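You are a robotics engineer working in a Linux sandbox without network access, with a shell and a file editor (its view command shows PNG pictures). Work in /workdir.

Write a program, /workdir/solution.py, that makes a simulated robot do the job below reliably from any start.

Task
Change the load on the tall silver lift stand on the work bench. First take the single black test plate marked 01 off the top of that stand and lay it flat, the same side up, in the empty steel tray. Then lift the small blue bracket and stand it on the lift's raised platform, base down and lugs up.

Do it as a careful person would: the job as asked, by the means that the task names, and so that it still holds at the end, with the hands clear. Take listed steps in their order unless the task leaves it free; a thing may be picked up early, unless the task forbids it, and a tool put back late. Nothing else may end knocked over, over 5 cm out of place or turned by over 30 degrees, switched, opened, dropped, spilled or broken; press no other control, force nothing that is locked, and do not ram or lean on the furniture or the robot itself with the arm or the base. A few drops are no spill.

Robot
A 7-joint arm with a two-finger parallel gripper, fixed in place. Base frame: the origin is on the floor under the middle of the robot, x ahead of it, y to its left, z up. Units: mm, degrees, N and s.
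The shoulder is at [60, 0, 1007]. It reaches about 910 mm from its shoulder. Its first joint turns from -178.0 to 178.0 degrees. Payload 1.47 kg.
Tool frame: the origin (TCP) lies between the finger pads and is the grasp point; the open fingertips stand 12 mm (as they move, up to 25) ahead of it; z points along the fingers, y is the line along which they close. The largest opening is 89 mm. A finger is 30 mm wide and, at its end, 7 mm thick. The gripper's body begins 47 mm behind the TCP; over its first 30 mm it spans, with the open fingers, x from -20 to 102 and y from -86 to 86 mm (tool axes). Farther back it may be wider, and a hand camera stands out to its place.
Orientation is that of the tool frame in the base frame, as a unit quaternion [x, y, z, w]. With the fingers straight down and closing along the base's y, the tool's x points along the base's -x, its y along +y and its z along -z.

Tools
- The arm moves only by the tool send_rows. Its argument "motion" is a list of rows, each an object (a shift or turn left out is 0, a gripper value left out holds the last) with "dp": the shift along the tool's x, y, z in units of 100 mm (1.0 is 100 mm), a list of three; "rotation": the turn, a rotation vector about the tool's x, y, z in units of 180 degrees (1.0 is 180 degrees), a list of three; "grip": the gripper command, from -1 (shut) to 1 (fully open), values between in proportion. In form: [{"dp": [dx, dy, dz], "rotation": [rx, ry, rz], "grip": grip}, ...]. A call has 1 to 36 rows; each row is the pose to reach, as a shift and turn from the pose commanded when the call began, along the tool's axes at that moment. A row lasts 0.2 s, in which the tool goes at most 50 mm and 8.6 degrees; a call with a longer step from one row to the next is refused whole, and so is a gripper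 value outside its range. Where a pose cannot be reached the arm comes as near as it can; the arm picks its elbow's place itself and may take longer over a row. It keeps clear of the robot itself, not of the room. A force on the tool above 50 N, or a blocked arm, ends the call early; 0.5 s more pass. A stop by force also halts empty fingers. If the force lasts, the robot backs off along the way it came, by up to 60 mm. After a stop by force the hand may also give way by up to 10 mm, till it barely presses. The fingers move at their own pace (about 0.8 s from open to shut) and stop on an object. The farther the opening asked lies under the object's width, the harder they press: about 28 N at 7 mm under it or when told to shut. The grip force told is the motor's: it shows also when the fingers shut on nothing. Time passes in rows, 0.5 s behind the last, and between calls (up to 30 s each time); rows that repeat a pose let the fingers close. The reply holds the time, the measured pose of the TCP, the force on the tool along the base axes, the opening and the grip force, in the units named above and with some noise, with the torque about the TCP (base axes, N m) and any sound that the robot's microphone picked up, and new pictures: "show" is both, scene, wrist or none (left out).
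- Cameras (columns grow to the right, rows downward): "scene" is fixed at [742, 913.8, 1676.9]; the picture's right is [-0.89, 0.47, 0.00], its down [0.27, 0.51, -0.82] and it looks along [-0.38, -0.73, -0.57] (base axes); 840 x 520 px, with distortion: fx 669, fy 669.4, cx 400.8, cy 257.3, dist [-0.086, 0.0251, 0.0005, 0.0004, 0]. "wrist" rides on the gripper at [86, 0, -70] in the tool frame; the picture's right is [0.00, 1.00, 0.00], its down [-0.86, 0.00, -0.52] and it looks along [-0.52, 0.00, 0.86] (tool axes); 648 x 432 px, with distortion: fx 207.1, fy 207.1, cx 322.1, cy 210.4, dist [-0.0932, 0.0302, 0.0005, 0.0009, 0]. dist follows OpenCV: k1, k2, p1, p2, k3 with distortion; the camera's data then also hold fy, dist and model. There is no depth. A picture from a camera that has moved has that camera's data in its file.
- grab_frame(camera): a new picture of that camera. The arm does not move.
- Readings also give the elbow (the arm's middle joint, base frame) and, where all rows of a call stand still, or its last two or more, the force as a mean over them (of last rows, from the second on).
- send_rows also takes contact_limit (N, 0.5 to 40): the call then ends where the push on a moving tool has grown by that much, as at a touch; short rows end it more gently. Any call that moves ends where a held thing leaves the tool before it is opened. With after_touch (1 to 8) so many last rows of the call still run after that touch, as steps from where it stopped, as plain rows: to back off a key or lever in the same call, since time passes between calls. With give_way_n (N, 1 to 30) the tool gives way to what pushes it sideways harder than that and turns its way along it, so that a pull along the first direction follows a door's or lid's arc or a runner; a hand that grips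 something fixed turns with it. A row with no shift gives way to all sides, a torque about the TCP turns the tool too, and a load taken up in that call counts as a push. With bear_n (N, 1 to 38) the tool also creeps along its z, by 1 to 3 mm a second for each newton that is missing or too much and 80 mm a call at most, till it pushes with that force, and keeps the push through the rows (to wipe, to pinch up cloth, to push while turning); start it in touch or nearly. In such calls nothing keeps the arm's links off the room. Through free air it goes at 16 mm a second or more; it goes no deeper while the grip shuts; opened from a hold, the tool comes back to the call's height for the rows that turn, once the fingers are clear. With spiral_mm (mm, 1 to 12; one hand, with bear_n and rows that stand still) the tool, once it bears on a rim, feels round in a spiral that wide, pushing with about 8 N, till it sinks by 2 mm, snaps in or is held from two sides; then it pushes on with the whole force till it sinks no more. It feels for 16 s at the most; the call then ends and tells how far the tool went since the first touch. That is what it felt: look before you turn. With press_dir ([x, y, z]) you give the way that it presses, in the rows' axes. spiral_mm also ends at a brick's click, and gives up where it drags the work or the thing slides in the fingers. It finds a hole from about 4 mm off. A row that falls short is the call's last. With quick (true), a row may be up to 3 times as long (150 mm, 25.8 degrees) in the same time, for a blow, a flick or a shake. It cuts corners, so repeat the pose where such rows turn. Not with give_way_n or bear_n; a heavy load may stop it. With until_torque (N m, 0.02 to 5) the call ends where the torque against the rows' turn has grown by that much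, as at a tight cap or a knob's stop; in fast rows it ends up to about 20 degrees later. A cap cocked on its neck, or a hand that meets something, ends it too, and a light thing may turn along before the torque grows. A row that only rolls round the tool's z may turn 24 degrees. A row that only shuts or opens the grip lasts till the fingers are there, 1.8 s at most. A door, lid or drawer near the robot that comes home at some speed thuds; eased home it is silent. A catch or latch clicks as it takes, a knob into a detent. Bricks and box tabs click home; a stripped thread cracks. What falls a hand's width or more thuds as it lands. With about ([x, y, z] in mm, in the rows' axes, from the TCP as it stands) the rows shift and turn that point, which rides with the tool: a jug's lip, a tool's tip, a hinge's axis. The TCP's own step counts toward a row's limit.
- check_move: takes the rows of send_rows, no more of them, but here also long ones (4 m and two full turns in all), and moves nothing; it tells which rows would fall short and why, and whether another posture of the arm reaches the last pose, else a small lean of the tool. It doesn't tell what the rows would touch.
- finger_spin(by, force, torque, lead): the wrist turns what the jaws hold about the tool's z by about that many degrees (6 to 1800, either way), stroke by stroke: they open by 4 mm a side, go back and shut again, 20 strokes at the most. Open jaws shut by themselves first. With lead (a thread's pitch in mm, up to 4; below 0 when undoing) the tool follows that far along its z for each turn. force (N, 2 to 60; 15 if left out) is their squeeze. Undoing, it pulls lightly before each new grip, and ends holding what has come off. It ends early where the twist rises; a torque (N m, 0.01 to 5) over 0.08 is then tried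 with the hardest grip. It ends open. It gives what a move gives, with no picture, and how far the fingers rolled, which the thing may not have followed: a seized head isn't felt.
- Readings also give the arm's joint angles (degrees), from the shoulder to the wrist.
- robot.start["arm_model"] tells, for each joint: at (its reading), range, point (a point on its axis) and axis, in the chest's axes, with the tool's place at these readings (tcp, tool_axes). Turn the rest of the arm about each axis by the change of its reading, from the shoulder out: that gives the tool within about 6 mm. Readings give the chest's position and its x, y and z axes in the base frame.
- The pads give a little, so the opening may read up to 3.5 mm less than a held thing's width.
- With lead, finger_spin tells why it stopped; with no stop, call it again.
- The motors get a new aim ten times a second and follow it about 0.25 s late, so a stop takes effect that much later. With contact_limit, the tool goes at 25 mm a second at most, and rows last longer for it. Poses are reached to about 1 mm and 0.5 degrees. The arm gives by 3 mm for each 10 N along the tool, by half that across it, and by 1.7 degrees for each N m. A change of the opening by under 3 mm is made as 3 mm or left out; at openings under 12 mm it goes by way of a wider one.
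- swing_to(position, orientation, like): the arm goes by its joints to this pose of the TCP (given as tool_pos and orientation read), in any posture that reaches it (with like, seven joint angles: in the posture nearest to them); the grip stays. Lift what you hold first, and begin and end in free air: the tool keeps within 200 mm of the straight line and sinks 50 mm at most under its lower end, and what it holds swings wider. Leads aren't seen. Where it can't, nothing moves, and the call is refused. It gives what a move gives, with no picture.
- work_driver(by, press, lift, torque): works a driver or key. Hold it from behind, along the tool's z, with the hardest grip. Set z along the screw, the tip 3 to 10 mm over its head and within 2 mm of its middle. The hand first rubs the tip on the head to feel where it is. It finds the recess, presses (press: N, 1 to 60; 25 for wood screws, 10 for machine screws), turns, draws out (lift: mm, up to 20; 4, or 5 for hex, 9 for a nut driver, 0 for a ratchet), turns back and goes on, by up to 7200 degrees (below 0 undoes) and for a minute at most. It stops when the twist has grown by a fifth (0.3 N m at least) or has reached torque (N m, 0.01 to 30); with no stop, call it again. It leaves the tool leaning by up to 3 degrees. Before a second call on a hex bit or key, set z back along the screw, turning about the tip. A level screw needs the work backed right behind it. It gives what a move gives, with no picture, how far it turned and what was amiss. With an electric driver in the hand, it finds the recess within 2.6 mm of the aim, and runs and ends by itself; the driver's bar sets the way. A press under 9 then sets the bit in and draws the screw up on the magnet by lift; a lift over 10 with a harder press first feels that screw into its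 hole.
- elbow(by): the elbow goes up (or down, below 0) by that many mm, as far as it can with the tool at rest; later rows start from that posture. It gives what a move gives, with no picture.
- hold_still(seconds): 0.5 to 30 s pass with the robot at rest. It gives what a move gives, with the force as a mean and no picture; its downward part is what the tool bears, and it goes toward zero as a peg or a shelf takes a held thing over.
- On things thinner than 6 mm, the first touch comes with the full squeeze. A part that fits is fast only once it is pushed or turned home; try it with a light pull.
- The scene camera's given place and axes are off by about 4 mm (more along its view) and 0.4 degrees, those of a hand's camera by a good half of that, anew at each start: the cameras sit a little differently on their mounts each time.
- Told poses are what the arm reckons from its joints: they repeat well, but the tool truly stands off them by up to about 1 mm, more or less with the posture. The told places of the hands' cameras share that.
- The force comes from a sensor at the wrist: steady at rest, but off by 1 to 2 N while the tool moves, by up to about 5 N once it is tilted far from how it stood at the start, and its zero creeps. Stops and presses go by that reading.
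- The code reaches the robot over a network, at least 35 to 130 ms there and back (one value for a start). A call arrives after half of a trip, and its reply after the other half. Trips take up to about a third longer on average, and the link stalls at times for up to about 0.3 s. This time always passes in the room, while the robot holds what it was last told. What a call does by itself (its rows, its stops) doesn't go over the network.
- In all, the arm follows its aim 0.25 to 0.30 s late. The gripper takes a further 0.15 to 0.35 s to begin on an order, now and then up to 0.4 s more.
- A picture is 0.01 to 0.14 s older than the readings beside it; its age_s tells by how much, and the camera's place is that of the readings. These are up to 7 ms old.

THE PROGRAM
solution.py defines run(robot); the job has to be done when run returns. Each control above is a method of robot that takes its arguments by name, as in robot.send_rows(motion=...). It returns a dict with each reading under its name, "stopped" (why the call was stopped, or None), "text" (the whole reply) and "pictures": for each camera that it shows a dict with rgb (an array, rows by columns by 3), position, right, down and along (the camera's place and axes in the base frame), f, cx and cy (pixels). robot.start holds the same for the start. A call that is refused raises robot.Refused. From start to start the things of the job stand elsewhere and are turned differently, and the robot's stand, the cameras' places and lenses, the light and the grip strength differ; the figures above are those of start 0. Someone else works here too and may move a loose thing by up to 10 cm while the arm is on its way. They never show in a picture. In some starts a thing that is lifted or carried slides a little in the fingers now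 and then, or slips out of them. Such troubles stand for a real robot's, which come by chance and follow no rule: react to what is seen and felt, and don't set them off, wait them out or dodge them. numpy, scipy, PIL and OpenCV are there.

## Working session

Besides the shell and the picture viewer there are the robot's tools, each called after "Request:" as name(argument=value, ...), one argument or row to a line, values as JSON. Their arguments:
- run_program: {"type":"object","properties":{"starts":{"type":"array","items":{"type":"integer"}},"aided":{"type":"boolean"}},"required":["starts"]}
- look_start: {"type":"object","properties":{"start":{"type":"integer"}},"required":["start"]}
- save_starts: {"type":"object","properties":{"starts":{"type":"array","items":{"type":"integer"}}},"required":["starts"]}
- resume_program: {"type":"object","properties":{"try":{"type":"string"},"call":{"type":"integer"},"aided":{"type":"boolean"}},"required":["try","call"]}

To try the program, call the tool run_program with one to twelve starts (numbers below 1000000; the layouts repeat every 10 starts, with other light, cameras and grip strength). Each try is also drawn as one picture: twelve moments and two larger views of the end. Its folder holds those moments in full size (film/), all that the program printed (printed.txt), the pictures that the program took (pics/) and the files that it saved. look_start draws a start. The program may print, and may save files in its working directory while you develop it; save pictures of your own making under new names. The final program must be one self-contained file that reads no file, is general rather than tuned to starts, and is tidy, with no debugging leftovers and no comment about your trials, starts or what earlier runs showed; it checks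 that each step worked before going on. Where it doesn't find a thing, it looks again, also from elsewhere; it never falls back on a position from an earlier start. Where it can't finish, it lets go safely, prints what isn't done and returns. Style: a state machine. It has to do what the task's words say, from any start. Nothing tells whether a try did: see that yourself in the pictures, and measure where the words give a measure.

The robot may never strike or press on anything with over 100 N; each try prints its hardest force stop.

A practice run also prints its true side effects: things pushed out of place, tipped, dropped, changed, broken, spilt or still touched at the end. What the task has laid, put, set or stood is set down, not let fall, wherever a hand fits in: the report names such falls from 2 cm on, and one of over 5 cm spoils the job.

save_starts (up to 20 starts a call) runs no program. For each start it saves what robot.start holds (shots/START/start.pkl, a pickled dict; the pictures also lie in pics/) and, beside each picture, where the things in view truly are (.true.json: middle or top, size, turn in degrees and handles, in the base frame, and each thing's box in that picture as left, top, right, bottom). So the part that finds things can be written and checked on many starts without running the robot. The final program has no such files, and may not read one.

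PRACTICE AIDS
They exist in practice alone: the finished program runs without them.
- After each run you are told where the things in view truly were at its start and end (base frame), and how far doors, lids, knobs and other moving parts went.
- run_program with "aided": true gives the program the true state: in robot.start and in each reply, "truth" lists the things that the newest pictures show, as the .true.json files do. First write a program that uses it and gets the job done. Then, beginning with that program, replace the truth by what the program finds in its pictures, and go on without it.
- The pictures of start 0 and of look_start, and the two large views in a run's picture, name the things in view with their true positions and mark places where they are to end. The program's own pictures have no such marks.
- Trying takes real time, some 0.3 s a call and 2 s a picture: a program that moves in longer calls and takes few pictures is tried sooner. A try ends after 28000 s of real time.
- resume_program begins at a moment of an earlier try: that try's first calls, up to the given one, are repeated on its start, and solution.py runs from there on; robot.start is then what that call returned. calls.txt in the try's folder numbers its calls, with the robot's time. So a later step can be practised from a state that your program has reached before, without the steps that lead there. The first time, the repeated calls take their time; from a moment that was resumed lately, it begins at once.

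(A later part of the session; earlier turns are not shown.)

```bash
cd /workdir && sed -n 420,860p solution.py
```

```text
def shows_mark(view, pose):
    """Whether the face of the plate that is turned to the camera bears the white number in a corner."""
    side = np.sign((view.origin - pose[:3, 3]) @ pose[:3, 2])
    grid = level_grid((0, 0), 37, 0.5, side * PLATE_THICK / 2)
    pixels = view.project(apply(pose, grid))
    face = view.sample(view.light, pixels)
    ground = cv2.morphologyEx(cv2.GaussianBlur(face, (0, 0), 1.5), cv2.MORPH_OPEN, np.ones((25, 25), np.uint8))
    corners = (abs(grid[..., :2]).min(-1) > 20) & (abs(grid[..., :2]).max(-1) < 36)
    writing = (face - ground > 0.09) & corners & (view.sample(view.visible, pixels) > 0.99)
    return writing.sum() > 40


def blue_spots(view, z):
    """Places on a level where a patch of blue, about as large as the bracket, lies clear of other things."""
    count, labels, stats, _ = cv2.connectedComponentsWithStats(
        cv2.morphologyEx(np.uint8(view.blue & view.visible), cv2.MORPH_CLOSE, np.ones((3, 3), np.uint8)))
    spots = []
    for label in range(1, count):
        if stats[label, cv2.CC_STAT_AREA] < 25:
            continue
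        pixel = np.argwhere(labels == label).mean(0)[::-1]
        flat = cv2.undistortPoints(((pixel - view.centre) / view.focus)[None, None], np.eye(3), view.lens)[0, 0]
        ray = np.append(flat, 1) @ view.axes
        depth = (z - view.origin[2]) / min(ray[2], -1e-6)
        area = stats[label, cv2.CC_STAT_AREA] * (depth / view.focus[0]) ** 2 / np.linalg.norm(ray)
        if 500 < area < 4500 and depth < 1500:
            spots.append(view.origin + depth * ray)
    return spots


def blue_overlap(views, pose):
    """Intersection over union of the bracket's silhouette and the blue near it, as a mean over the views."""
    overlaps = []
    for view in views:
        body = view.silhouette(BRACKET_SHAPE, pose) & view.visible
        near = view.silhouette([block((-50, 50), (-30, 30), (-12, 50))], pose) & view.visible
        if body.sum() > 30:
            overlaps.append((body & view.blue).sum() / (body | view.blue & near).sum())
    return np.mean(overlaps or [0.0])


# The ways in which the bracket can lie: on its base, on its side, or on its lugs and one end.
BRACKET_LIES = [(np.eye(4), 180), (turn('x', 90), 360), (turn('y', 131.4), 360)]


def match_bracket(views, spot, z):
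    """The lie of the bracket near a spot on the level z that explains the views best, as (overlap, pose)."""
    fits = []
    for orientation, period in BRACKET_LIES:
        guesses = [shift(*spot[:2]) @ resting(BRACKET_SHAPE, turn('z', yaw) @ orientation, z)
                   for yaw in range(0, period, 20)]
        guesses.sort(key=lambda pose: -blue_overlap(views, pose))
        for guess in guesses[:period // 120]:
            pose = fit_outline(BRACKET_SHAPE, guess, views, 'warmth', SLIDING).pose
            fits.append((blue_overlap(views, pose), pose))
    fits.sort(key=lambda item: -item[0])
    if len(views) > 1:
        for _, guess in fits[:3]:
            pose = fit_outline(BRACKET_SHAPE, guess, views, 'warmth', LOOSE).pose
            fits.append((blue_overlap(views, pose) - 0.04, pose))
    return max(fits, key=lambda item: item[0])


# ---------------------------------------------------------------- the arm and the room

class Arm:
    """Kinematics for many postures at once."""

    def __init__(self, start):
        model = start['arm_model']
        chest, tool = shift(*start['chest position']), shift(*model['tcp'])
        chest[:3, :3], tool[:3, :3] = np.transpose(start['chest axes']), np.transpose(model['tool_axes'])
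        self.tool = chest @ tool
        self.tool[:3, :3] = Rotation.from_matrix(self.tool[:3, :3]).as_matrix()
        self.points = apply(chest, np.array(model['point'], float))
        self.axes = np.array(model['axis']) @ chest[:3, :3].T
        self.axes /= np.linalg.norm(self.axes, axis=1, keepdims=True)
        self.zero = np.array(model['at'], float)
        self.low, self.high = np.array(model['range'], float).T
        self.low[3] = 35.0                                     # keeps the elbow from stretching out
        self.shoulder = self.points[1]

    def forward(self, joints):
        """The tool's poses, and a point on and the direction of each joint's axis."""
        frames = np.tile(np.eye(4), (len(joints), 1, 1))
        points, axes = [], []
        for point, axis, angles in zip(self.points, self.axes, np.radians(joints - self.zero).T):
            points.append(frames[:, :3, :3] @ point + frames[:, :3, 3])
            axes.append(frames[:, :3, :3] @ axis)
            step = np.tile(np.eye(4), (len(joints), 1, 1))
            step[:, :3, :3] = Rotation.from_rotvec(np.outer(angles, axis)).as_matrix()
            step[:, :3, 3] = point - step[:, :3, :3] @ point
            frames = frames @ step
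        return frames @ self.tool, np.stack(points, 1), np.stack(axes, 1)

    def strain(self, joints):
        """Cost of each joint's angle: high near its limits, and for an elbow or wrist turned aside."""
        margin = np.maximum(np.minimum(joints - self.low, self.high - joints), 0)
        return 2 * np.exp(-margin / 10) + (joints / 90) ** 2 * np.array([0, 0, 0.6, 0, 0.1, 0, 0])

    def solve(self, poses, joints, rounds):
        """Postures near the given ones that reach the poses, and whether each does so within the limits."""
        for left in range(rounds, -1, -1):
            tools, points, axes = self.forward(joints)
            twist = Rotation.from_matrix(poses[:, :3, :3] @ np.swapaxes(tools[:, :3, :3], 1, 2)).as_rotvec()
            error = np.c_[(poses - tools)[:, :3, 3] / 250, twist]
            if left == 0:
                break
            rates = np.concatenate([np.cross(axes, tools[:, None, :3, 3] - points) / 250, axes], 2)
            ease = np.clip(self.strain(joints - 1) - self.strain(joints + 1), -0.05, 0.05) * (left > 3)
            wanted = error - (ease[:, None] @ rates)[:, 0]
            gains = np.linalg.solve(np.swapaxes(rates, 1, 2) @ rates + 1e-3 * np.eye(6), wanted[..., None])
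            step = np.degrees(ease + (rates @ gains)[..., 0])
            joints = joints + step * 25 / np.maximum(abs(step).max(1, keepdims=True), 25)
            joints[:, ::2] = (joints[:, ::2] + 180) % 360 - 180
            joints[:, 1::2] = np.clip(joints[:, 1::2], self.low[1::2], self.high[1::2])
        inside = np.minimum(joints - self.low, self.high - joints).min(1) > 5
        return joints, inside & (abs(error).max(1) < 0.01)

    def seeds(self, poses):
        """Postures to start from, several for each pose: the elbow up and the wrist in different ways."""
        wrists = list(itertools.product((0, 90, 170, -90), (60, -60)))
        joints = np.array([[heading(pose[:3, 3] - 200 * pose[:3, 2] - self.shoulder), 0, 0, 110, *wrist, 0]
                           for pose in poses for wrist in wrists], float)
        left = np.swapaxes(self.forward(joints)[0][:, :3, :3], 1, 2) @ np.repeat(poses, len(wrists), 0)[:, :3, :3]
        joints[:, 6] = np.degrees(np.arctan2(left[:, 1, 0] - left[:, 0, 1], left[:, 0, 0] + left[:, 1, 1]))
        return joints.reshape(len(poses), len(wrists), 7)

    def follow(self, poses, joints):
        """The postures on straight ways through poses, or None where the arm cannot follow them smoothly."""
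        path = [joints]
        for start, end in zip(poses, poses[1:]):
            length, angle = distance(start, end)
            for pose in between(start, end, np.linspace(0, 1, int(max(length / 20, angle / 7)) + 2)):
                solved, reached = self.solve(pose[None], path[-1][None], 5)
                if not reached[0] or abs(solved[0] - path[-1]).max() > 60:
                    return None
                path.append(solved[0])

    def raised(self, joints):
        """A posture with the same wrist, but with the elbow up and the hand drawn in and high."""
        wrist = self.forward(joints[None])[1][0, 5]
        return np.r_[heading(wrist - self.shoulder), -25, 0, 90, joints[4:]]

    def spheres(self, joints):
        """Centres and radii of spheres that cover the arm from the hand's flange to the elbow."""
        tools, points, _ = self.forward(joints)
        elbow, wrist = points[:, 3:4], points[:, 5:6]
        forearm = wrist + np.linspace(0, 1, 6)[:, None] * (elbow - wrist)
        flange = apply(tools, np.array([[0, 0, -150.0], [0, 0, -200], [0, 0, -247]]))
        return np.concatenate([flange, forearm], 1), np.array([52, 52, 55] + [65] * 6)


@functools.lru_cache(maxsize=None)
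def hand_spheres(opening):
    """Points that fill the hand, and the room that each of them needs."""
    fingers = np.vstack([filled(part, 5) for part in finger_shape(opening)])
    rest = np.vstack([filled(part, 15) for part in hand_shape(opening)])
    return np.vstack([fingers, rest]), np.r_[np.zeros(len(fingers)), np.full(len(rest), 4.0)]


class Room:
    """What is known of the bench: the lift, the tray, and where other things lie."""
    CELL, REACH = 3.0, 900.0

    def __init__(self, shoulder):
        self.shoulder = shoulder
        self.facing = 0.0                              # the direction in which the work lies
        self.lift = self.tray = None
        self.mishaps = []                              # poses of the tool where picking or putting went wrong
        self.grid = level_grid(shoulder, self.REACH, self.CELL, BENCH_Z)
        self.seen = np.zeros(self.grid.shape[:2], bool)
        self.bare = np.zeros_like(self.seen)
        self.heights = np.zeros(self.seen.shape)
        self.inland = np.zeros(self.seen.shape)        # distance from the bench's edge

    @property
    def middle(self):
        """The middle of the part of the bench that the arm works on."""
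        return np.r_[self.shoulder[:2] + polar(400, self.facing), BENCH_Z]

    def nearest_first(self, spots):
        """Those of some spots that lie in that part of the bench, from its middle outward."""
        return sorted((spot for spot in spots if np.linalg.norm(spot - self.middle) < 500),
                      key=lambda spot: np.linalg.norm(spot - self.middle))

    def set_lift(self, platform):
        """Takes a level pose on the platform's top, of which any side may face the robot."""
        self.facing, yaw = heading(platform[:3, 3] - self.shoulder), heading(platform[:3, 0])
        self.lift = shift(*platform[:3, 3]) @ turn('z', yaw + 90 * np.round((self.facing - yaw) / 90))

    def at_lift(self, pose):
        return self.lift is not None and bool(np.linalg.norm((pose - self.lift)[:3, 3]) < 90)

    def tray_margin(self, points):
        """How far points lie inside of the tray's outer edge."""
        return (np.array(TRAY_SIZE) / 2 - abs(apply(np.linalg.inv(self.tray), points)[..., :2])).min(-1)

    def level_at(self, spot):
        """Height of the surface that a thing at this spot would lie on."""
        if self.at_lift(shift(*spot)):
            return self.lift[2, 3]
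        return BENCH_Z + TRAY_FLOOR * (self.tray is not None and self.tray_margin(spot[None])[0] > 0)

    def forget(self):
        self.seen[:] = self.bare[:] = False

    def note(self, view):
        pixels = view.project(self.grid)
        visible = view.sample(view.visible, pixels) > 0.99
        self.seen |= visible
        self.bare |= visible & (view.sample(view.bench, pixels) > 0.99)

    def face_bench(self):
        """Takes the work to lie toward the near part of the bench."""
        offsets = (self.grid - self.shoulder)[..., :2]
        near = np.uint8(self.bare & (np.linalg.norm(offsets, axis=-1) < 600))
        self.facing = heading(offsets[cv2.morphologyEx(near, cv2.MORPH_OPEN, self.disc(70)) > 0].sum(0))

    def cells(self, points):
        index = np.round((points[..., :2] - self.grid[0, 0, :2]) / self.CELL).astype(int)
        return np.clip(index, 0, len(self.grid) - 1)

    def footprint(self, shape, pose, grow):
        mask = np.zeros(self.seen.shape, np.uint8)
        cv2.fillConvexPoly(mask, cv2.convexHull(np.int32(self.cells(apply(pose, np.vstack(shape))))), 1)
        return cv2.dilate(mask, self.disc(2 * grow)) > 0

    def disc(self, diameter):
        return cv2.getStructuringElement(cv2.MORPH_ELLIPSE, (int(diameter / self.CELL) // 2 * 2 + 1,) * 2)

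    def update(self, shape, pose, thin_things=True):
        """Makes the height map, without the thing in hand. Other things are taken to be the taller the wider."""
        self.bare |= self.footprint(shape, pose, 6) & (pose[2, 3] < BENCH_Z + 60)
        if self.tray is not None:
            self.bare |= self.footprint(TRAY_SHAPE, self.tray, 9)
        top = np.zeros(self.seen.shape, np.uint8)
        if self.bare.any():
            cv2.fillConvexPoly(top, cv2.convexHull(cv2.findNonZero(np.uint8(self.bare))), 1)
        self.inland = cv2.distanceTransform(top, cv2.DIST_L2, 5) * self.CELL
        things = np.uint8(self.seen & ~self.bare & (self.inland > 15))
        self.heights[:] = 0
        for width, height in ((6, 9 * thin_things), (24, 45), (100, 120)):
            self.heights[cv2.morphologyEx(things, cv2.MORPH_OPEN, self.disc(width)) > 0] = height
        if self.tray is not None:
            margin = self.tray_margin(self.grid)
            self.heights[margin > -4] = TRAY_RIM
            self.heights[margin > 6] = TRAY_FLOOR

    def over_bench(self, poses):
        column, row = self.cells(poses[..., :3, 3]).T
        return bool(np.all(self.inland[row, column] > 30))

    def mishaps_at(self, tool):
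        return sum(np.linalg.norm((tool - other)[:3, 3]) < 25 and abs(tool[:3, 1] @ other[:3, 1]) > 0.9
                   for other in self.mishaps)

    def clearance(self, points, radii):
        """For each set of spheres, the least gap to the bench, the things on it and the lift."""
        column, row = np.moveaxis(self.cells(points), -1, 0)
        gaps = points[..., 2] - BENCH_Z - self.heights[row, column]
        if self.lift is not None:
            local = apply(np.linalg.inv(self.lift), points)
            near = abs(local[..., :2]).max(-1) < 220
            for low, high in LIFT_BOXES:
                outside = np.maximum(low - local[near], local[near] - high)
                gaps[near] = np.minimum(gaps[near], np.linalg.norm(np.maximum(outside, 0), axis=1)
                                        + np.minimum(outside.max(1), 0))
        return (gaps - radii).min(-1)

    def free_spots(self, near):
        """A few well separated places on the bare bench, handy for the arm and not far from a given one."""
        room = cv2.distanceTransform(np.uint8(self.bare & (self.heights == 0)), cv2.DIST_L2, 5) * self.CELL
        radius = np.linalg.norm((self.grid - self.shoulder)[..., :2], axis=-1)
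        merit = np.minimum(room, 110) - 0.25 * abs(radius - 440) - 0.1 * np.linalg.norm(self.grid - near, axis=-1)
        return [self.grid[cell] for cell in peaks(np.where(room < 62, -np.inf, merit), self.grid, -np.inf, 80)]

    def gate_over(self, pose):
        """A pose over a low one that is high enough to travel from, and out from under the lift."""
        gate = shift(z=max(0.0, TRAVEL_Z - pose[2, 3])) @ pose
        if self.lift is not None and pose[2, 3] < TRAVEL_Z - 20:
            away = (pose - self.lift)[:2, 3]
            gate[:2, 3] += away * max(0.0, 210 / np.linalg.norm(away) - 1)
        return gate

    def approach(self, tool, back=0.0):
        """The poses passed on the way to a grip: the gate, out in the open, and the hover over it or that far back."""
        up = np.array([0, 0, 1.0]) - tool[2, 1] * tool[:3, 1]
        if self.at_lift(tool):
            hover = shift(*32 * up) @ tool
            return shift(*-125 * self.lift[:3, 0] + (0, 0, 10)) @ hover, hover
        hover = shift(*65 * up - back * np.cross(up, tool[:3, 1])) @ tool
        return self.gate_over(hover), hover


# ---------------------------------------------------------------- the two loads

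@dataclass
class Grip:
    tool: np.ndarray       # the tool's pose in the load's frame
    width: float
    opening: float         # before and after the hold
    cost: float


def pad_points(tool, width):
    return apply(tool, filled(finger_shape(width)[0], 1.0))


def plate_grips():
    """Grips on two opposite edges; the farther the fingertips reach past the plate, the safer the hold."""
    grips = []
    for tilt, depth, off in itertools.product((*range(-60, 30, 15), *range(30, 66, 5)), (12, 6, -0.4), (0, -18, 18)):
        pad = pad_points(leaning(0, tilt), PLATE_SIZE)
        rise = -PLATE_THICK / 2 - depth - pad[:, 2].min()
        touching = abs(pad[:, 2] + rise) < PLATE_THICK / 2
        tool = shift(off - pad[touching, 0].mean(), 0, rise) @ leaning(0, tilt)
        cost = 0.2 / np.sqrt(touching.mean()) + 0.25 * (12 - depth) + abs(tilt) / 60 + abs(off) / 12
        grips += [Grip(turn('x', flip) @ turn('z', yaw) @ tool, PLATE_SIZE, 85.8, cost)
                  for flip in (0, 180) for yaw in range(0, 360, 90)]
    return grips


def bracket_grips():
    """Grips that close on the faces of the lugs or, less gladly, on other parts of the bracket."""
    def faces(x, y, z):
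        return (z < 23) & (abs(x) < 15) | (np.hypot(x, z - 23) < 15)

    def flanks(x, y, z):
        return (z < 23) & (abs(abs(y) - 10.5) < 3.5) & (not np.any((z < 9) & (abs(y) < 16)))

    def ends(x, y, z):
        return (abs(z - 3.5) < 3.5) & (abs(y) < 14)

    def crowns(x, y, z):
        return (abs(x) < 4) & (abs(abs(y) - 10.5) < 3.5)

    kinds = [(faces, shift(z=23), 28, 0), (flanks, shift(z=26) @ turn('z', 90), 30, 1),
             (ends, shift(z=3.5) @ turn('z', 90), 70, 3), (crowns, shift(z=19) @ turn('x', 90), 38, 3)]
    grips = []
    for (touching, aim, width, cost), tilt, depth in itertools.product(
            kinds, (*range(-170, 181, 10), 35, 45, 55), (14, 10, 5, 0)):
        tool = aim @ leaning(0, tilt) @ shift(z=depth - fingertip_z(width))
        share = touching(*pad_points(tool, width).T).mean()
        if share > 0.02:
            cost += 0.5 / np.sqrt(share) + abs(tilt) / 60 + (14 - depth) / 15
            grips += [Grip(turn('z', yaw) @ tool, width, width + 16, cost) for yaw in (0, 180)]
    return grips


class Load:
    """What is known of a thing that is to be moved."""

    def __init__(self, grips):
        self.grips = grips
        self.pose = None
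        self.leads = []            # places to look for it, the likeliest first
        self.handled = False       # the fingers have closed on it
        self.set_down = False      # it was last let go of where it belongs
        self.reseatings = 0        # how often it was found there without that


class Plate(Load):
    """Its origin is its middle, and its z axis comes out of the marked face."""
    name = 'the test plate'
    task = 'lay the test plate in the tray, the same side up'
    shape, size, cue = PLATE_SHAPE, (PLATE_SIZE, PLATE_SIZE), 'colour'

    def __init__(self):
        super().__init__(plate_grips())

    def sightings(self, views, room):
        planes = [shift(*room.middle + (0, 0, height)) for height in (6, 18)]
        flat = [pose[:3, 3] for score, pose in match_rectangles(views, self.size, self.cue, planes, 450) if score > 0.4]
        return flat + room.nearest_first(dark_spots(views, room.middle + (0, 0, 15), 450))

    def locate(self, views, middle):
        """Looks for the plate near a place on a surface, first lying there and then leaning on something."""
        lying = [shift(*middle + (0, 0, height)) for height in (5, 12, 20)]
        pose = find_rectangle(self.shape, self.size, views, self.cue, LOOSE, lying, 170)
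        if pose is not None or middle[2] > TRAVEL_Z:
            return pose
        leaning_planes = [shift(*spot[:2], middle[2] + 5 + polar(40, tilt)[1]) @ turn('z', azimuth) @ turn('y', tilt)
                          for spot in dark_spots(views, middle + (0, 0, 20), 170)
                          for tilt in (22, 45) for azimuth in range(0, 360, 45)]
        return find_rectangle(self.shape, self.size, views, self.cue, LOOSE, leaning_planes, 90)

    def recognise(self, views, spot, room):
        if room.at_lift(shift(*spot)) and fit_outline(PLATFORM_SHAPE, room.lift, views, 'colour', SLIDING, 3).good(0.8):
            return None            # the platform is bare
        pose = self.locate(views, np.r_[spot[:2], room.level_at(spot)])
        if pose is None:
            return None
        level = room.level_at(pose[:3, 3])
        flat = shift(*pose[:2, 3], level + PLATE_THICK / 2) @ turn('z', heading(pose[:3, 0]))
        flat, free = (fit_outline(self.shape, guess, views, self.cue, freedom, 4)
                      for guess, freedom in ((flat, SLIDING), (pose, LOOSE)))
        pose = flat.pose if flat.support > free.support - (0.2 if room.at_lift(pose) else 0.04) else free.pose
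        if not -5 < lowest(self.shape, pose) - level < 50:
            return None
        if any(shows_mark(view, pose) for view in views):
            return pose
        return pose @ turn('x', 180) if pose[2, 3] > level + 1 else None

    def seat(self, room):
        return room.tray

    def goals(self, room):
        return [(room.tray @ shift(x, 0, TRAY_FLOOR + PLATE_THICK / 2) @ turn('z', yaw), abs(x) / 60)
                for x in (0, -30, 30) for yaw in range(0, 360, 90)]

    def halfway_lies(self):
        """Ways to put it down for a new grip: face up, or else on an edge, leaning so as to settle face up."""
        return [[resting(self.shape, np.eye(4), 0)],
                [shift(x=35) @ resting(self.shape, turn('y', 76) @ turn('z', yaw), 0) for yaw in range(0, 360, 90)]]

    def is_placed(self, room):
        return (slope(self.pose) < 4 and room.tray_margin(apply(self.pose, self.shape[0])).min() > 0
                and self.pose[2, 3] < BENCH_Z + TRAY_FLOOR + PLATE_THICK + 2)


class Bracket(Load):
    """Its origin is the middle of its base's underside; x runs along the base and z toward the lugs."""
    name = 'the blue bracket'
    task = "stand the blue bracket on the lift's platform"
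    shape, cue = BRACKET_SHAPE, 'warmth'

    def __init__(self):
        super().__init__(bracket_grips())

    def sightings(self, views, room):
        return room.nearest_first([spot for view in views for spot in blue_spots(view, BENCH_Z + 17)])

    def recognise(self, views, spot, room):
        level = room.level_at(spot)
        spots = [min(found, key=lambda other: np.linalg.norm(other - spot))
                 for found in (blue_spots(view, level + 17) for view in views) if found]
        if not spots or np.linalg.norm(np.mean(spots, 0) - spot) > 250:
            return None
```

```bash
cd /workdir && sed -n 860,1230p solution.py
```

```text
            return None
        spot = np.mean(spots, 0)
        overlap, pose = match_bracket(views, spot, room.level_at(spot))
        return pose if overlap > 0.58 else None

    def seat(self, room):
        return room.lift

    def goals(self, room):
        return [(room.lift @ turn('z', yaw), 0.0) for yaw in range(0, 360, 90)]

    def halfway_lies(self):
        """Ways to put it down for a new grip: on its base, or so near to that that it settles there."""
        return [[np.eye(4)], [resting(self.shape, turn('y', tilt), 0) for tilt in (-50, -35, -20, 20, 35, 50)]]

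    def is_placed(self, room):
        x, y, z = difference(room.lift, self.pose)[0]
        return slope(self.pose) < 8 and max(abs(x), abs(y)) < 18 and abs(z) < 6


# ---------------------------------------------------------------- moving and looking

class Setback(Exception):
    """A step did not work out; the state machine tries it another way."""


class Refusal(Setback):
    """The robot would not take a call; nothing has moved."""


class Blocked(Setback):
    """No grip on the load can be planned."""


class Dropped(Setback):
    """The load is no longer in the fingers."""


class Rig:
    """The robot, with what it holds: planned moves, the gripper and the cameras."""
    TRAVEL_GAP = 12.0
    TOUCH, LIGHT_TOUCH = 2.5, 1.0      # the lift's platform sinks under about 2 N

    def __init__(self, robot):
        self.robot, self.reading = robot, robot.start
        self.arm = Arm(robot.start)
        self.room = Room(self.arm.shoulder)
        self.held = self.grip = None
        self.way_out = []
        self.offsets = []
        camera = View(robot.start['pictures']['wrist'])
        self.camera = shift(*camera.origin)
        self.camera[:3, :3] = camera.axes.T
        self.camera = np.linalg.inv(self.pose) @ self.camera

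    @property
    def pose(self):
        pose = shift(*self.reading['tool_pos'])
        pose[:3, :3] = Rotation.from_quat(self.reading['orientation']).as_matrix()
        return pose

    @property
    def joints(self):
        return np.array(self.reading['joint angles'], float)

    @property
    def opening(self):
        return float(np.clip(self.reading['opening'], 0, FULL_OPENING))

    @property
    def held_pose(self):
        return self.pose @ np.linalg.inv(self.grip.tool)

    def call(self, control, **arguments):
        """Runs a control and tells why it stopped early, if it did."""
        try:
            self.reading = getattr(self.robot, control)(**arguments)
        except self.robot.Refused as refusal:
            raise Refusal(f'{control} was refused: {refusal}') from None
        stopped = self.reading['stopped']
        if self.held and (self.opening < self.grip.width - 6 or 'left the tool' in (stopped or '')):
            raise Dropped(f'{self.held.name} left the fingers')
        return stopped

    def rows(self, poses):
        steps = (difference(self.pose, pose) for pose in poses)
        return [{'dp': (move / 100).tolist(), 'rotation': (spin / 180).tolist()} for move, spin in steps]

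    def glide(self, target, step=40.0):
        """Goes straight to a pose, starting and ending gently, by at most step mm a row."""
        length, angle = distance(self.pose, target)
        count = int(np.pi / 2 * max(length / step, angle / 8)) + 1
        if count > 36:
            self.glide(between(self.pose, target, [0.5])[0], step)
            return self.glide(target, step)
        shares = (1 - np.cos(np.pi * np.arange(1, count + 1) / count)) / 2
        stopped = self.call('send_rows', motion=self.rows(between(self.pose, target, shares)))
        if not close(self.pose, target, 6, 3):
            raise Setback(f'a move fell short: {stopped}')

    def reach(self, target, step):
        """Goes to a pose unless the tool is there, and once more if it ends a little off."""
        for _ in range(2):
            if not close(self.pose, target, 1.0, 0.6):
                self.glide(target, step)

    def feel(self, target, step):
        """Goes slowly toward a pose; True if something is touched on the way, twice at the same place."""
        start, touch = self.pose, None
        limit = self.LIGHT_TOUCH if self.room.at_lift(target) else self.TOUCH
        for _ in range(12):
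            count = int(np.clip(np.ceil(distance(self.pose, target)[0] / step), 1, 36))
            poses = between(self.pose, target, np.arange(1, count + 1) / count)
            if not self.call('send_rows', motion=self.rows(poses), contact_limit=limit):
                return False
            if touch is not None and close(touch, self.pose, 2.0, 2):
                break
            touch, step = self.pose, min(step, 1.5)
            back = (start - target)[:3, 3]
            self.glide(shift(*3 * back / max(np.linalg.norm(back), 1e-6)) @ touch)
        return True

    def set_opening(self, opening):
        if abs(opening - self.opening) > 1:
            self.call('send_rows', motion=[{'grip': 2 * opening / FULL_OPENING - 1}] * 2)

    def in_reach(self, poses):
        return 'every row is in reach' in self.robot.check_move(motion=self.rows(poses))['text']

    def view(self, picture, offset=(0, 0, 0), margin=9):
        """A picture as a view with the hand masked out."""
        view = View(picture, offset)
        view.hide(finger_shape(self.opening) + hand_shape(self.opening)[:3], self.pose, margin)
        return view

    def look(self):
        """A new view from the hand camera. Also measures how a held load now sits in the fingers."""
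        picture = self.robot.grab_frame(camera='wrist')['pictures']['wrist']
        if not self.held and self.opening > 84 and len(self.offsets) < 5:
            offset = mount_offset(picture, self.pose, self.opening)
            if offset is not None:
                self.offsets.append(offset)
        view = self.view(picture, np.median(self.offsets, axis=0), 3) if self.offsets else self.view(picture)
        if self.held:
            self.measure_hold(view.within(self.pose))
            view.hide(self.held.shape, self.held_pose, 5)
        self.room.note(view)
        return view

    def measure_hold(self, view):
        """Fits the held load where it was and, in case that it has slid, farther down between the pads."""
        down = -self.pose[2, :3] * (1, 0, 1)
        fits = [fit_outline(self.held.shape, shift(*slide * down) @ np.linalg.inv(self.grip.tool), [view],
                            self.held.cue, BETWEEN_PADS, 14) for slide in (0, 11, 22)]
        fit = max(fits, key=lambda fit: fit.support + 0.1 * (fit is fits[0]))
        if fit.good(0.55, 0.2):
            self.grip = replace(self.grip, tool=np.linalg.inv(fit.pose))

    def look_from_outside(self):
        return self.view(self.robot.grab_frame(camera='scene')['pictures']['scene'])

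    def hand_gaps(self, tools, opening):
        points, radii = hand_spheres(round(opening, 1))
        return self.room.clearance(apply(tools, points), radii)

    def postures(self, chains):
        """For each chain of poses, the best posture in which the arm can go along it, as cost and first joints."""
        seeds = self.arm.seeds(chains[:, 0])
        poses = np.repeat(chains, seeds.shape[1], 0)
        first, usable = self.arm.solve(poses[:, 0], seeds.reshape(-1, 7), 24)
        costs = abs(first - self.joints).max(1) / 200
        joints = first.copy()
        for index in range(chains.shape[1]):
            if not usable.any():
                break
            solved, reached = self.arm.solve(poses[usable, index], joints[usable], 7)
            centres, radii = self.arm.spheres(solved)
            off_column = np.linalg.norm((centres - self.arm.shoulder)[:, :4, :2], axis=-1) > 135
            reached &= (off_column | (centres[:, :4, 2] > self.arm.shoulder[2] + 160)).all(1)
            reached &= (self.room.clearance(centres, radii) > 10) & (abs(solved - joints[usable]).max(1) < 70)
            costs[usable] += self.arm.strain(solved).sum(1) / 2
            joints[usable] = solved
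            usable[usable] = reached
        costs = np.where(usable, costs, np.inf).reshape(seeds.shape[:2])
        return costs.min(1), first.reshape(seeds.shape)[np.arange(len(chains)), costs.argmin(1)]

    def is_clear(self, postures):
        """Whether the arm, the hand and what it holds keep clear of the room along a path."""
        tools = self.arm.forward(postures)[0]
        gaps = self.hand_gaps(tools, np.round(self.opening))
        gaps = np.minimum(gaps, self.room.clearance(*self.arm.spheres(postures)))
        if self.held:
            points = np.vstack(self.held.shape + [filled(self.held.shape[0], 12)])
            gaps = np.minimum(gaps, self.room.clearance(apply(tools @ np.linalg.inv(self.grip.tool), points), 0))
        return gaps.min() > min(self.TRAVEL_GAP, gaps[0] - 1, gaps[-1] - 1)

    def straight_path(self, poses, then=()):
        """The postures on straight ways from here through poses, or None if they or those then are not clear."""
        path = self.arm.follow([self.pose, *poses], self.joints)
        if path is None or not self.is_clear(path):
            return None
        rest = self.arm.follow([poses[-1], *then], path[-1])
        if rest is None or self.room.clearance(*self.arm.spheres(rest)).min() < 5:
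            return None
        return path if self.in_reach([*poses, *then]) else None

    def leave(self):
        """Backs out of the place where the hand last worked."""
        while self.way_out:
            self.glide(self.way_out.pop(0), 25.0)

    def rise(self):
        """Goes up to where it can travel, if the way there is clear."""
        risen = self.room.gate_over(self.pose)
        if not close(self.pose, risen, 2, 1) and self.straight_path([risen]) is not None:
            self.glide(risen)

    def travel(self, target, gate, joints, then=()):
        """Goes to a target, if need be by way of its gate in the given posture, so that the poses then can follow."""
        self.leave()
        risen = self.room.gate_over(self.pose)
        middle = between(risen, gate, [0.5])[0]
        middle[:3, 3] = *self.arm.shoulder[:2] + polar(380, heading(middle[:3, 3] - self.arm.shoulder)), BENCH_Z + 420
        for route in ([target], [gate, target], [risen, target], [risen, gate, target], [risen, middle, gate, target]):
            path = self.straight_path(route, then)
            if path is not None and (self.held or abs(path[-1] - joints).max() < 70):
                break
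        else:
            self.rise()
            self.swing(joints)
            route = [target]
            if self.straight_path(route, then) is None:
                raise Setback('the arm cannot get there')
        for pose in route:
            if not close(self.pose, pose, 2, 1):
                self.glide(pose)

    def swing(self, joints):
        """Changes posture by the joints, directly or by way of raised postures; a load is kept over the bench."""
        first, last = self.arm.raised(self.joints), self.arm.raised(joints)
        paths = []
        for stops in ([], [last], [first], [first, last]):
            corners = [self.joints, *stops, joints]
            legs = [np.linspace(start, end, 8 * int(abs(end - start).max() / 50 + 1) + 1)[1:]
                    for start, end in zip(corners, corners[1:])]
            paths.append(np.vstack([self.joints, *legs]))
        paths = [path for path in paths if self.is_clear(path)]
        if not paths:
            raise Setback('there is no clear way there')
        path = min(paths, key=lambda path: bool(self.held) and not self.room.over_bench(self.arm.forward(path)[0]))
        for piece in path[1:].reshape(-1, 8, 7):
            self.swing_along(piece)

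    def swing_along(self, postures):
        """Swings to the last of a row of postures; in two halves where the whole is refused."""
        pose = self.arm.forward(postures)[0][-1]
        try:
            self.call('swing_to', position=pose[:3, 3].tolist(), like=postures[-1].tolist(),
                      orientation=Rotation.from_matrix(pose[:3, :3]).as_quat().tolist())
        except Refusal:
            if len(postures) == 1:
                raise
            for half in np.split(postures, 2):
                self.swing_along(half)
        if not close(self.pose, pose, 8, 4) or abs(self.joints - postures[-1]).max() > 40:
            raise Setback('a swing fell short')

    def visit(self, poses, costs):
        """Goes to the cheapest of some poses in free air that it can get to, and tells which, or None."""
        chains = np.array([(self.room.gate_over(pose), pose) for pose in poses])
        strain, joints = self.postures(chains)
        costs = np.where(self.hand_gaps(chains, FULL_OPENING).min(1) > 25, strain + costs, np.inf)
        for index in [index for index in np.argsort(costs)[:4] if np.isfinite(costs[index])]:
            try:
                self.travel(chains[index, 1], chains[index, 0], joints[index])
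                return index
            except Dropped:
                raise
            except Setback:
                continue
        return None


# ---------------------------------------------------------------- planning grips

@dataclass
class Work:
    """A pose of the tool at a load, for picking it up or putting it down."""
    tool: np.ndarray
    grip: Grip
    cost: float
    goal: np.ndarray = None        # the pose in which the load is to be put
    back: float = 0.0              # the hand comes in on a slant, from this far back
    joints: np.ndarray = None      # the posture at its gate
    final: bool = False            # the goal is where the load belongs


def has_room(rig, work):
    """Whether the hand fits at a work, with the fingers open and shut, and on its way there."""
    if (rig.room.clearance(apply(work.tool, np.vstack(finger_shape(work.grip.width))), 0) < 0.2
            or rig.hand_gaps(work.tool, work.grip.opening) < 0.2):
        return False
    gate, hover = rig.room.approach(work.tool, work.back)
    way = np.vstack([between(work.tool, hover, [0.3, 0.6]), between(hover, gate, [0, 0.33, 0.66, 1])])
    return np.all(rig.hand_gaps(way, work.grip.opening) > (0, 0, 2, 2, 2, 2))


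def is_handy(room, tool):
    """Whether the hand is fairly upright, and at the lift has its camera high enough to look down on it."""
    return tool[2, 2] < 0.3 and abs(tool[2, 1]) < 0.6 and (tool[2, 0] > -0.25 or not room.at_lift(tool))


def workable(rig, works, limit):
    """The cheapest of the works for which the hand has room and the arm a posture, with their whole cost."""
    works = [replace(work, cost=work.cost + 2 * rig.room.mishaps_at(work.tool))
             for work in works if is_handy(rig.room, work.tool)]
    works.sort(key=lambda work: work.cost)
    found = []
    for first in range(0, len(works), 60):
        batch = [work for work in works[first:first + 60] if has_room(rig, work)]
        if batch:
            costs, joints = rig.postures(np.array([(*rig.room.approach(work.tool, work.back), work.tool)
                                                   for work in batch]))
            found += [replace(work, cost=work.cost + cost, joints=posture)
                      for work, cost, posture in zip(batch, costs, joints) if np.isfinite(cost)]
        if len(found) >= limit:
            break
    return sorted(found, key=lambda work: work.cost)[:limit]


def touchdown(load, goal, grip):
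    """The tool's pose at which the load, or the fingertips that reach past it, come down at a goal."""
    tool = goal @ grip.tool
    return shift(z=max(0.0, lowest(load.shape, goal) - lowest(finger_shape(grip.width), tool)) + 0.5) @ tool


def destinations(rig, load):
    """Lists of (pose, cost) where the load may be put: where it belongs, then places for a new grip."""
    spots = rig.room.free_spots(np.r_[load.seat(rig.room)[:2, 3], BENCH_Z])
    as_it_lies = resting(load.shape, shift(*-load.pose[:3, 3]) @ load.pose, 0)
    return [load.goals(rig.room)] + [
        [(shift(*spot) @ turn('z', yaw) @ lie, 0.3 * rank + slope(lie) / 60)
         for rank, spot in enumerate(spots) for lie in lies
         for yaw in heading(spot - rig.arm.shoulder) + np.arange(0, 360, 45)]
        for lies in (*load.halfway_lies(), [as_it_lies])]


def placings(load, goals, grip, cost=0.0):
    """The works that put the load, so gripped, at the goals, with the fingers closing along a level line."""
    return [Work(touchdown(load, goal, grip), grip, cost + extra, goal)
            for goal, extra in goals if abs((goal @ grip.tool)[2, 1]) < 0.1]


def plan_pick(rig, load):
    """The best grip on the load with which it can also be put where it belongs, or else a step nearer to that."""
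    for thin_things, back in itertools.product((True, False), (0, 100)):
        rig.room.update(load.shape, load.pose, thin_things)
        picks = workable(rig, [Work(load.pose @ grip.tool, grip, grip.cost, back=back) for grip in load.grips], 80)
        if picks and load.is_placed(rig.room):
            return picks[0]
        for goals in destinations(rig, load):
            places = workable(rig, [work for pick in picks for work in placings(load, goals, pick.grip, pick.cost)], 25)
            pairs = [(place.cost + abs(place.joints - pick.joints).max() / 120, pick)
                     for place in places for pick in picks if pick.grip is place.grip]
            if pairs:
                return min(pairs, key=lambda pair: pair[0])[1]
    raise Blocked(f'there is no way to grip {load.name}')


def plan_place(rig, load, aside):
    """The best work that puts the held load down; with aside, not where it belongs."""
```

```bash
cd /workdir && sed -n 1230,1600p solution.py
```

```text
    """The best work that puts the held load down; with aside, not where it belongs."""
    rig.room.update(load.shape, load.pose)
    for stage, goals in enumerate(destinations(rig, load)):
        places = [] if aside and stage == 0 else workable(rig, placings(load, goals, rig.grip), 25)
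        if places:
            return replace(places[0], final=stage == 0)
    raise Setback(f'there is no way to put {load.name} down')


# ---------------------------------------------------------------- the job

class State(Enum):
    SURVEY = auto()        # find the lift, with the plate on it, and the tray
    SEARCH = auto()        # look over the bench for the load
    INSPECT = auto()       # look at it closely
    PICK = auto()
    CARRY = auto()         # bring it over its place, or over a place for a new grip
    FIND_TRAY = auto()     # the tray is not under the held plate
    LOWER = auto()         # set it down by feel and let go
    CHECK = auto()         # see that it lies where it belongs
    REVIEW = auto()        # see that both loads are still in place
    GIVE_UP = auto()
    DONE = auto()


class Job:
    TRIES = {State.SURVEY: 8, State.SEARCH: 10, State.INSPECT: 120, State.PICK: 50, State.CARRY: 50,
             State.FIND_TRAY: 10, State.REVIEW: 4}
    # Pairs of places high over the bench: azimuth from straight toward the work, and radius.
    LOOKOUTS = [[(-14, 360), (14, 360)], [(-30, 400), (0, 310)], [(28, 400), (-4, 420)], [(-55, 400), (-22, 330)]]

    def __init__(self, robot):
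        self.rig = Rig(robot)
        self.room = self.rig.room
        self.plate, self.bracket = Plate(), Bracket()
        self.to_do = [self.plate, self.bracket]
        self.work = None           # the picking or putting that is under way
        self.misses = 0            # setbacks with the load in this grip
        self.vain_looks = []       # places of the camera from which the load was last sought in vain
        self.tray_stayed = False   # a second search found the tray in the same place
        self.reviewed = False
        self.tries = dict.fromkeys(State, 0)
        self.trouble = None

        views = [self.rig.view(picture) for picture in robot.start['pictures'].values()]
        for view in views:
            self.room.note(view)
        self.room.face_bench()
        self.room.forget()
        self.bracket.leads = self.bracket.sightings(views, self.room)[:1]

    @property
    def load(self):
        return self.to_do[0]

    def run(self):
        state = State.SURVEY
        while state is not State.DONE:
            self.tries[state] += 1
            if self.tries[state] > self.TRIES.get(state, np.inf):
                state = State.GIVE_UP
            try:
                state = getattr(self, state.name.lower())()
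            except Setback as setback:
                self.trouble = setback
                print(f'{state.name}: {setback}')
                state = self.after_setback(state, setback)

    def after_setback(self, state, setback):
        rig, work, self.work = self.rig, self.work, None
        if isinstance(setback, Dropped):
            pose, rig.held = rig.held_pose, None
            self.load.leads = [self.room.lift[:3, 3]] * self.room.at_lift(pose) + [np.r_[pose[:2, 3], BENCH_Z]]
            return State.INSPECT
        if state not in (State.PICK, State.CARRY, State.LOWER, State.CHECK):
            return state
        if work is not None:
            self.room.mishaps.append(work.tool)
        if rig.held:
            self.misses += 1
            return State.CARRY
        self.load.leads = [self.load.pose[:3, 3]]
        return State.SEARCH if isinstance(setback, Blocked) else State.INSPECT

    # ------------------------------------------------------------ looking

    def overview(self, attempt):
        """Views of the whole bench from high up; other ones at each attempt."""
        rig, room, views = self.rig, self.room, []
        now = heading(rig.pose[:3, 3] - room.shoulder) - room.facing
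        tilts = (15, 25, 5) if rig.held else (40, 30, 50)
        for azimuth, radius in sorted(self.LOOKOUTS[attempt % len(self.LOOKOUTS)], key=lambda at: abs(at[0] - now)):
            place = shift(*room.shoulder[:2] + polar(radius, room.facing + azimuth), BENCH_Z + 470)
            if rig.visit([place @ leaning(room.facing + azimuth / 2, tilt) for tilt in tilts], [0, 2, 2]) is not None:
                if not rig.held:
                    rig.set_opening(FULL_OPENING)
                views.append(rig.look())
        if not views:
            raise Setback('no place to look from can be reached')
        return views

    def close_views(self, spot):
        """Two views of a spot from near by, from different directions; other ones after a vain look."""
        rig, views = self.rig, []
        outward = heading(spot - self.room.shoulder)
        poses, costs = [], []
        for azimuth, tilt, away in itertools.product(range(-90, 91, 30), (0, 15, 35, 50, 65, 80), (210, 300)):
            camera = leaning(outward + azimuth, tilt) @ rig.camera
            camera[:3, 3] = spot - away * camera[:3, 2]
            tried = sum(np.linalg.norm(camera[:3, 3] - place) < 60 for place in self.vain_looks)
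            poses.append(camera @ np.linalg.inv(rig.camera))
            costs.append(abs(azimuth) / 120 + abs(tilt - 31) / 40 + (away - 210) / 60 + tried)
        directions = (np.array(poses) @ rig.camera)[:, :3, 2]
        for _ in range(2):
            chosen = rig.visit(poses, costs)
            if chosen is None:
                raise Setback('no place to look from can be reached')
            rig.set_opening(FULL_OPENING)
            views.append(rig.look())
            costs = costs + 10 * (directions @ directions[chosen] > np.cos(np.radians(25)))
        return views

    def spot_tray(self, views, middle, reach):
        rim = shift(*middle[:2], BENCH_Z + TRAY_RIM)
        pose = find_rectangle(TRAY_SHAPE, TRAY_SIZE, views, 'yellow', SLIDING, [rim], reach)
        if pose is not None:
            self.room.tray = pose
        return pose is not None

    def refit_tray(self, views):
        """Follows the tray in new views; False if it is not to be seen in them."""
        fit = fit_outline(TRAY_SHAPE, self.room.tray, views, 'yellow', SLIDING, 12)
        if not fit.good(0.78, 0.15):
            return self.spot_tray(views, self.room.tray[:3, 3], 260)
        self.room.tray = fit.pose
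        return True

    def refit_platform(self, view):
        fit = fit_outline(PLATFORM_SHAPE, self.room.lift, [view], 'colour', LEVEL)
        pose = fit.pose
        if not fit.good(0.7, 0.5):
            pose = find_rectangle(PLATFORM_SHAPE, (PLATFORM_SIZE,) * 2, [view], 'colour', LEVEL, [self.room.lift], 130)
        if pose is None:
            raise Setback("the lift's platform is not to be seen in its raised place")
        self.room.set_lift(pose)

    def refit_load(self, freedom):
        """Measures the load again in a new view, and tells how far it was off."""
        load = self.load
        fit = fit_outline(load.shape, load.pose, [self.rig.look()], load.cue, freedom, 12)
        if not fit.good(0.65):
            raise Setback(f'{load.name} is not where it was')
        error, load.pose = distance(load.pose, fit.pose)[0], fit.pose
        if load is self.plate and not load.handled:
            self.room.set_lift(load.pose @ shift(z=-PLATE_THICK / 2))
        return error

    # ------------------------------------------------------------ states

    def survey(self):
        room, plate = self.room, self.plate
        views = self.overview(self.tries[State.SURVEY] - 1)
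        top = shift(*room.shoulder[:2] + polar(620, room.facing), BENCH_Z + PLATFORM_HEIGHT + PLATE_THICK)
        planes = [shift(z=offset) @ top for offset in (-10, 0, 10)]
        pose = find_rectangle(plate.shape, plate.size, views, plate.cue, LEVEL, planes, 340)
        if pose is not None:
            plate.pose = pose
            room.set_lift(pose @ shift(z=-PLATE_THICK / 2))
        if not self.spot_tray(views, room.middle, 500):
            self.spot_tray([self.rig.look_from_outside()], room.middle, 500)
        if plate.pose is None or room.tray is None:
            raise Setback('the test plate or the tray is not to be seen')
        self.bracket.leads = self.bracket.leads or self.bracket.sightings(views, room)[:1]
        return State.PICK

    def search(self):
        load = self.load
        self.room.forget()
        views = self.overview(self.tries[State.SEARCH] - 1)
        self.refit_tray(views)
        for spot in load.sightings(views, self.room) + load.sightings([self.rig.look_from_outside()], self.room):
            if len(load.leads) < 3 and all(np.linalg.norm(spot - other) > 70 for other in load.leads):
                load.leads.append(spot)
        if load.handled:
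            load.leads.insert(1, self.room.lift[:3, 3])
        return State.INSPECT

    def inspect(self):
        load = self.load
        if load is self.plate and not load.handled:
            return State.SURVEY
        if not load.leads:
            return State.SEARCH
        spot = load.leads.pop(0)
        views = self.close_views(spot)
        if self.room.tray_margin(spot[None])[0] > -80:
            self.refit_tray(views)
        pose = load.recognise(views, spot, self.room)
        if pose is None:
            self.vain_looks += [view.origin for view in views]
            raise Setback(f'{load.name} is not there')
        load.pose, self.vain_looks = pose, []
        if np.linalg.norm(pose[:2, 3] - spot[:2]) > 45:
            load.leads.insert(0, pose[:3, 3])
            return State.INSPECT
        if not load.is_placed(self.room):
            return State.PICK
        # What has fallen into its place is set down anew, if the fingers can get at it.
        load.reseatings += not load.set_down
        return self.next_load() if load.set_down or load.reseatings > 4 else State.PICK

    def pick(self):
        rig, room, load = self.rig, self.room, self.load
        work = self.work = plan_pick(rig, load)
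        grip = work.grip
        gate, hover = room.approach(work.tool, work.back)
        at_lift = room.at_lift(work.tool)
        rig.travel(gate if at_lift else hover, gate, work.joints, then=[hover, work.tool])
        rig.set_opening(grip.opening)
        if at_lift:
            self.refit_load(SLIDING)
            rig.way_out = [gate]
        for _ in range(3):
            rig.reach(room.approach(load.pose @ grip.tool, work.back)[1], 25.0)
            if self.refit_load(LEVEL if at_lift and load is self.plate else SLIDING) < 4:
                break

        tool = load.pose @ grip.tool
        gate, hover = room.approach(tool, work.back)
        rig.reach(hover, 10.0)
        rig.way_out = [hover, gate] if at_lift else [hover]
        if not rig.feel(between(hover, tool, [0.4])[0], 4.0):
            rig.feel(tool, 2.0)
        if not close(rig.pose, tool, 2.5, 2):
            raise Setback(f'the fingers met something on their way to {load.name}')

        load.handled, load.set_down, self.reviewed = True, False, False
        rig.set_opening(0)
        if abs(rig.opening - grip.width + 0.5) > 3.5:
            rig.set_opening(grip.opening)
            raise Setback(f'the fingers did not close on {load.name}')
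        rig.held, rig.grip = load, replace(grip, tool=np.linalg.inv(load.pose) @ rig.pose)
        self.misses = 0
        if load.is_placed(room):
            self.work = replace(work, tool=rig.pose, goal=load.pose, final=True)
            rig.glide(shift(z=12) @ rig.pose, 4.0)
            return State.LOWER
        rig.glide(hover, 8.0)
        if not at_lift:
            rig.look()
            if distance(grip.tool, rig.grip.tool)[0] > 15:     # it has slid to the fingertips: grip it anew
                self.work = replace(work, tool=touchdown(load, load.pose, rig.grip), goal=load.pose)
                return State.LOWER
        rig.way_out.pop(0)
        rig.leave()
        return State.CARRY

    def carry(self):
        rig, room, load = self.rig, self.room, self.load
        work = self.work = plan_place(rig, load, aside=self.misses > 2)
        gate, hover = room.approach(work.tool)
        at_lift = room.at_lift(work.tool)
        rig.travel(gate if at_lift else hover, gate, work.joints, then=[hover, work.tool])
        if not at_lift:
            rig.way_out = [hover]
            rig.feel(shift(z=30) @ work.tool, 5.0)

        view, goal = rig.look(), work.goal
        if work.final:
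            in_seat = np.linalg.inv(load.seat(room)) @ goal
            if at_lift:
                self.refit_platform(view)
            elif not (self.refit_tray([view]) or self.tray_stayed):
                return State.FIND_TRAY
            goal, self.tray_stayed = load.seat(room) @ in_seat, False
        tool = touchdown(load, goal, rig.grip)
        if not close(tool, work.tool, 15, 12):
            return State.CARRY

        self.work = replace(work, tool=tool, goal=goal)
        gate, hover = room.approach(tool)
        rig.way_out = [gate] if at_lift else [hover]
        rig.reach(hover if at_lift else shift(z=30) @ tool, 20.0)
        rig.way_out = [hover, gate] if at_lift else [hover]
        return State.LOWER

    def find_tray(self):
        before = self.room.tray
        self.rig.leave()
        if not (self.refit_tray([self.rig.look()]) or self.refit_tray([self.rig.look_from_outside()])
                or self.spot_tray(self.overview(self.tries[State.FIND_TRAY] - 1), before[:3, 3], 450)):
            raise Setback('the tray is not to be seen')
        self.tray_stayed = distance(before, self.room.tray)[0] < 5
        return State.CARRY

    def lower(self):
        rig, load, work = self.rig, self.load, self.work
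        if not (rig.feel(shift(z=9) @ work.tool, 3.0) or rig.feel(shift(z=-8) @ work.tool, 1.0)):
            raise Setback(f'nothing bears {load.name} there')
        if work.final and rig.pose[2, 3] - work.tool[2, 3] > 12:
            raise Setback(f'{load.name} met something on its way down')
        load.pose, load.set_down, load.leads = work.goal, work.final, [work.goal[:3, 3]]
        rig.held = self.work = None
        rig.set_opening(rig.grip.opening)
        return State.CHECK if work.final else State.INSPECT

    def check(self):
        rig, load, views = self.rig, self.load, []
        while rig.way_out:
            rig.glide(rig.way_out.pop(0), 15.0 if views else 8.0)
            views.append(rig.look())
        fit = fit_outline(load.shape, load.pose, views, load.cue, LEVEL if len(views) > 1 else SLIDING, 12)
        if not fit.good():
            raise Setback(f'{load.name} does not lie as it was put')
        load.pose = fit.pose
        if load is self.plate and not (shows_mark(views[0], load.pose) and self.refit_tray(views)):
            raise Setback('the plate is not seen face up in the tray')
        if not load.is_placed(self.room):
            raise Setback(f'{load.name} is not where it belongs')
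        return self.next_load()

    def next_load(self):
        self.to_do.pop(0)
        if self.to_do:
            return State.INSPECT
        return State.DONE if self.reviewed else State.REVIEW

    def review(self):
        views = self.overview(self.tries[State.REVIEW] - 1)
        self.refit_tray(views)
        self.reviewed = True
        for load in (self.plate, self.bracket):
            fit = fit_outline(load.shape, load.pose, views, load.cue, SLIDING, 3)
            if not (fit.good() and close(fit.pose, load.pose, 10, 15) and load.is_placed(self.room)):
                self.to_do.append(load)
                load.leads = [load.pose[:3, 3]]
        return State.INSPECT if self.to_do else State.DONE

    def give_up(self):
        """Puts down what is held, on the bare bench if it can, and backs away."""
        rig = self.rig
        try:
            rig.leave()
            if rig.held:
                self.put_aside()
            rig.rise()
        except Setback as setback:
            print(f'GIVE_UP: {setback}')
        for load in self.to_do:
            print(f'Not done: {load.task}. Last trouble: {self.trouble}')
        return State.DONE

    def put_aside(self):
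        rig = self.rig
        for spot in self.room.free_spots(rig.pose[:3, 3]):
            over = shift(*spot + (0, 0, 110) - rig.pose[:3, 3]) @ rig.pose
            if rig.straight_path([over]) is not None:
                rig.glide(over)
                break
        if not self.room.over_bench(rig.held_pose):
            raise Setback(f'there is no safe place to let go of {rig.held.name}')
        for _ in range(10):
            if rig.feel(shift(z=-60) @ rig.pose, 2.0):
                rig.held = None
                return rig.set_opening(rig.grip.opening)
        raise Setback(f'nothing bears {rig.held.name}')


def run(robot):
    Job(robot).run()
```

```bash
cd /workdir && (python3 -m pyflakes solution.py 2>&1 | head); grep -nE "truth|pickle|open\(|imwrite|dbg|FORCED" solution.py; md5sum solution.py; cp solution.py dev/final_v1.py
```

```text
python3.13: No module named pyflakes
a85ba5fc077024a0a4e5ddf07fd92e6b  solution.py
```

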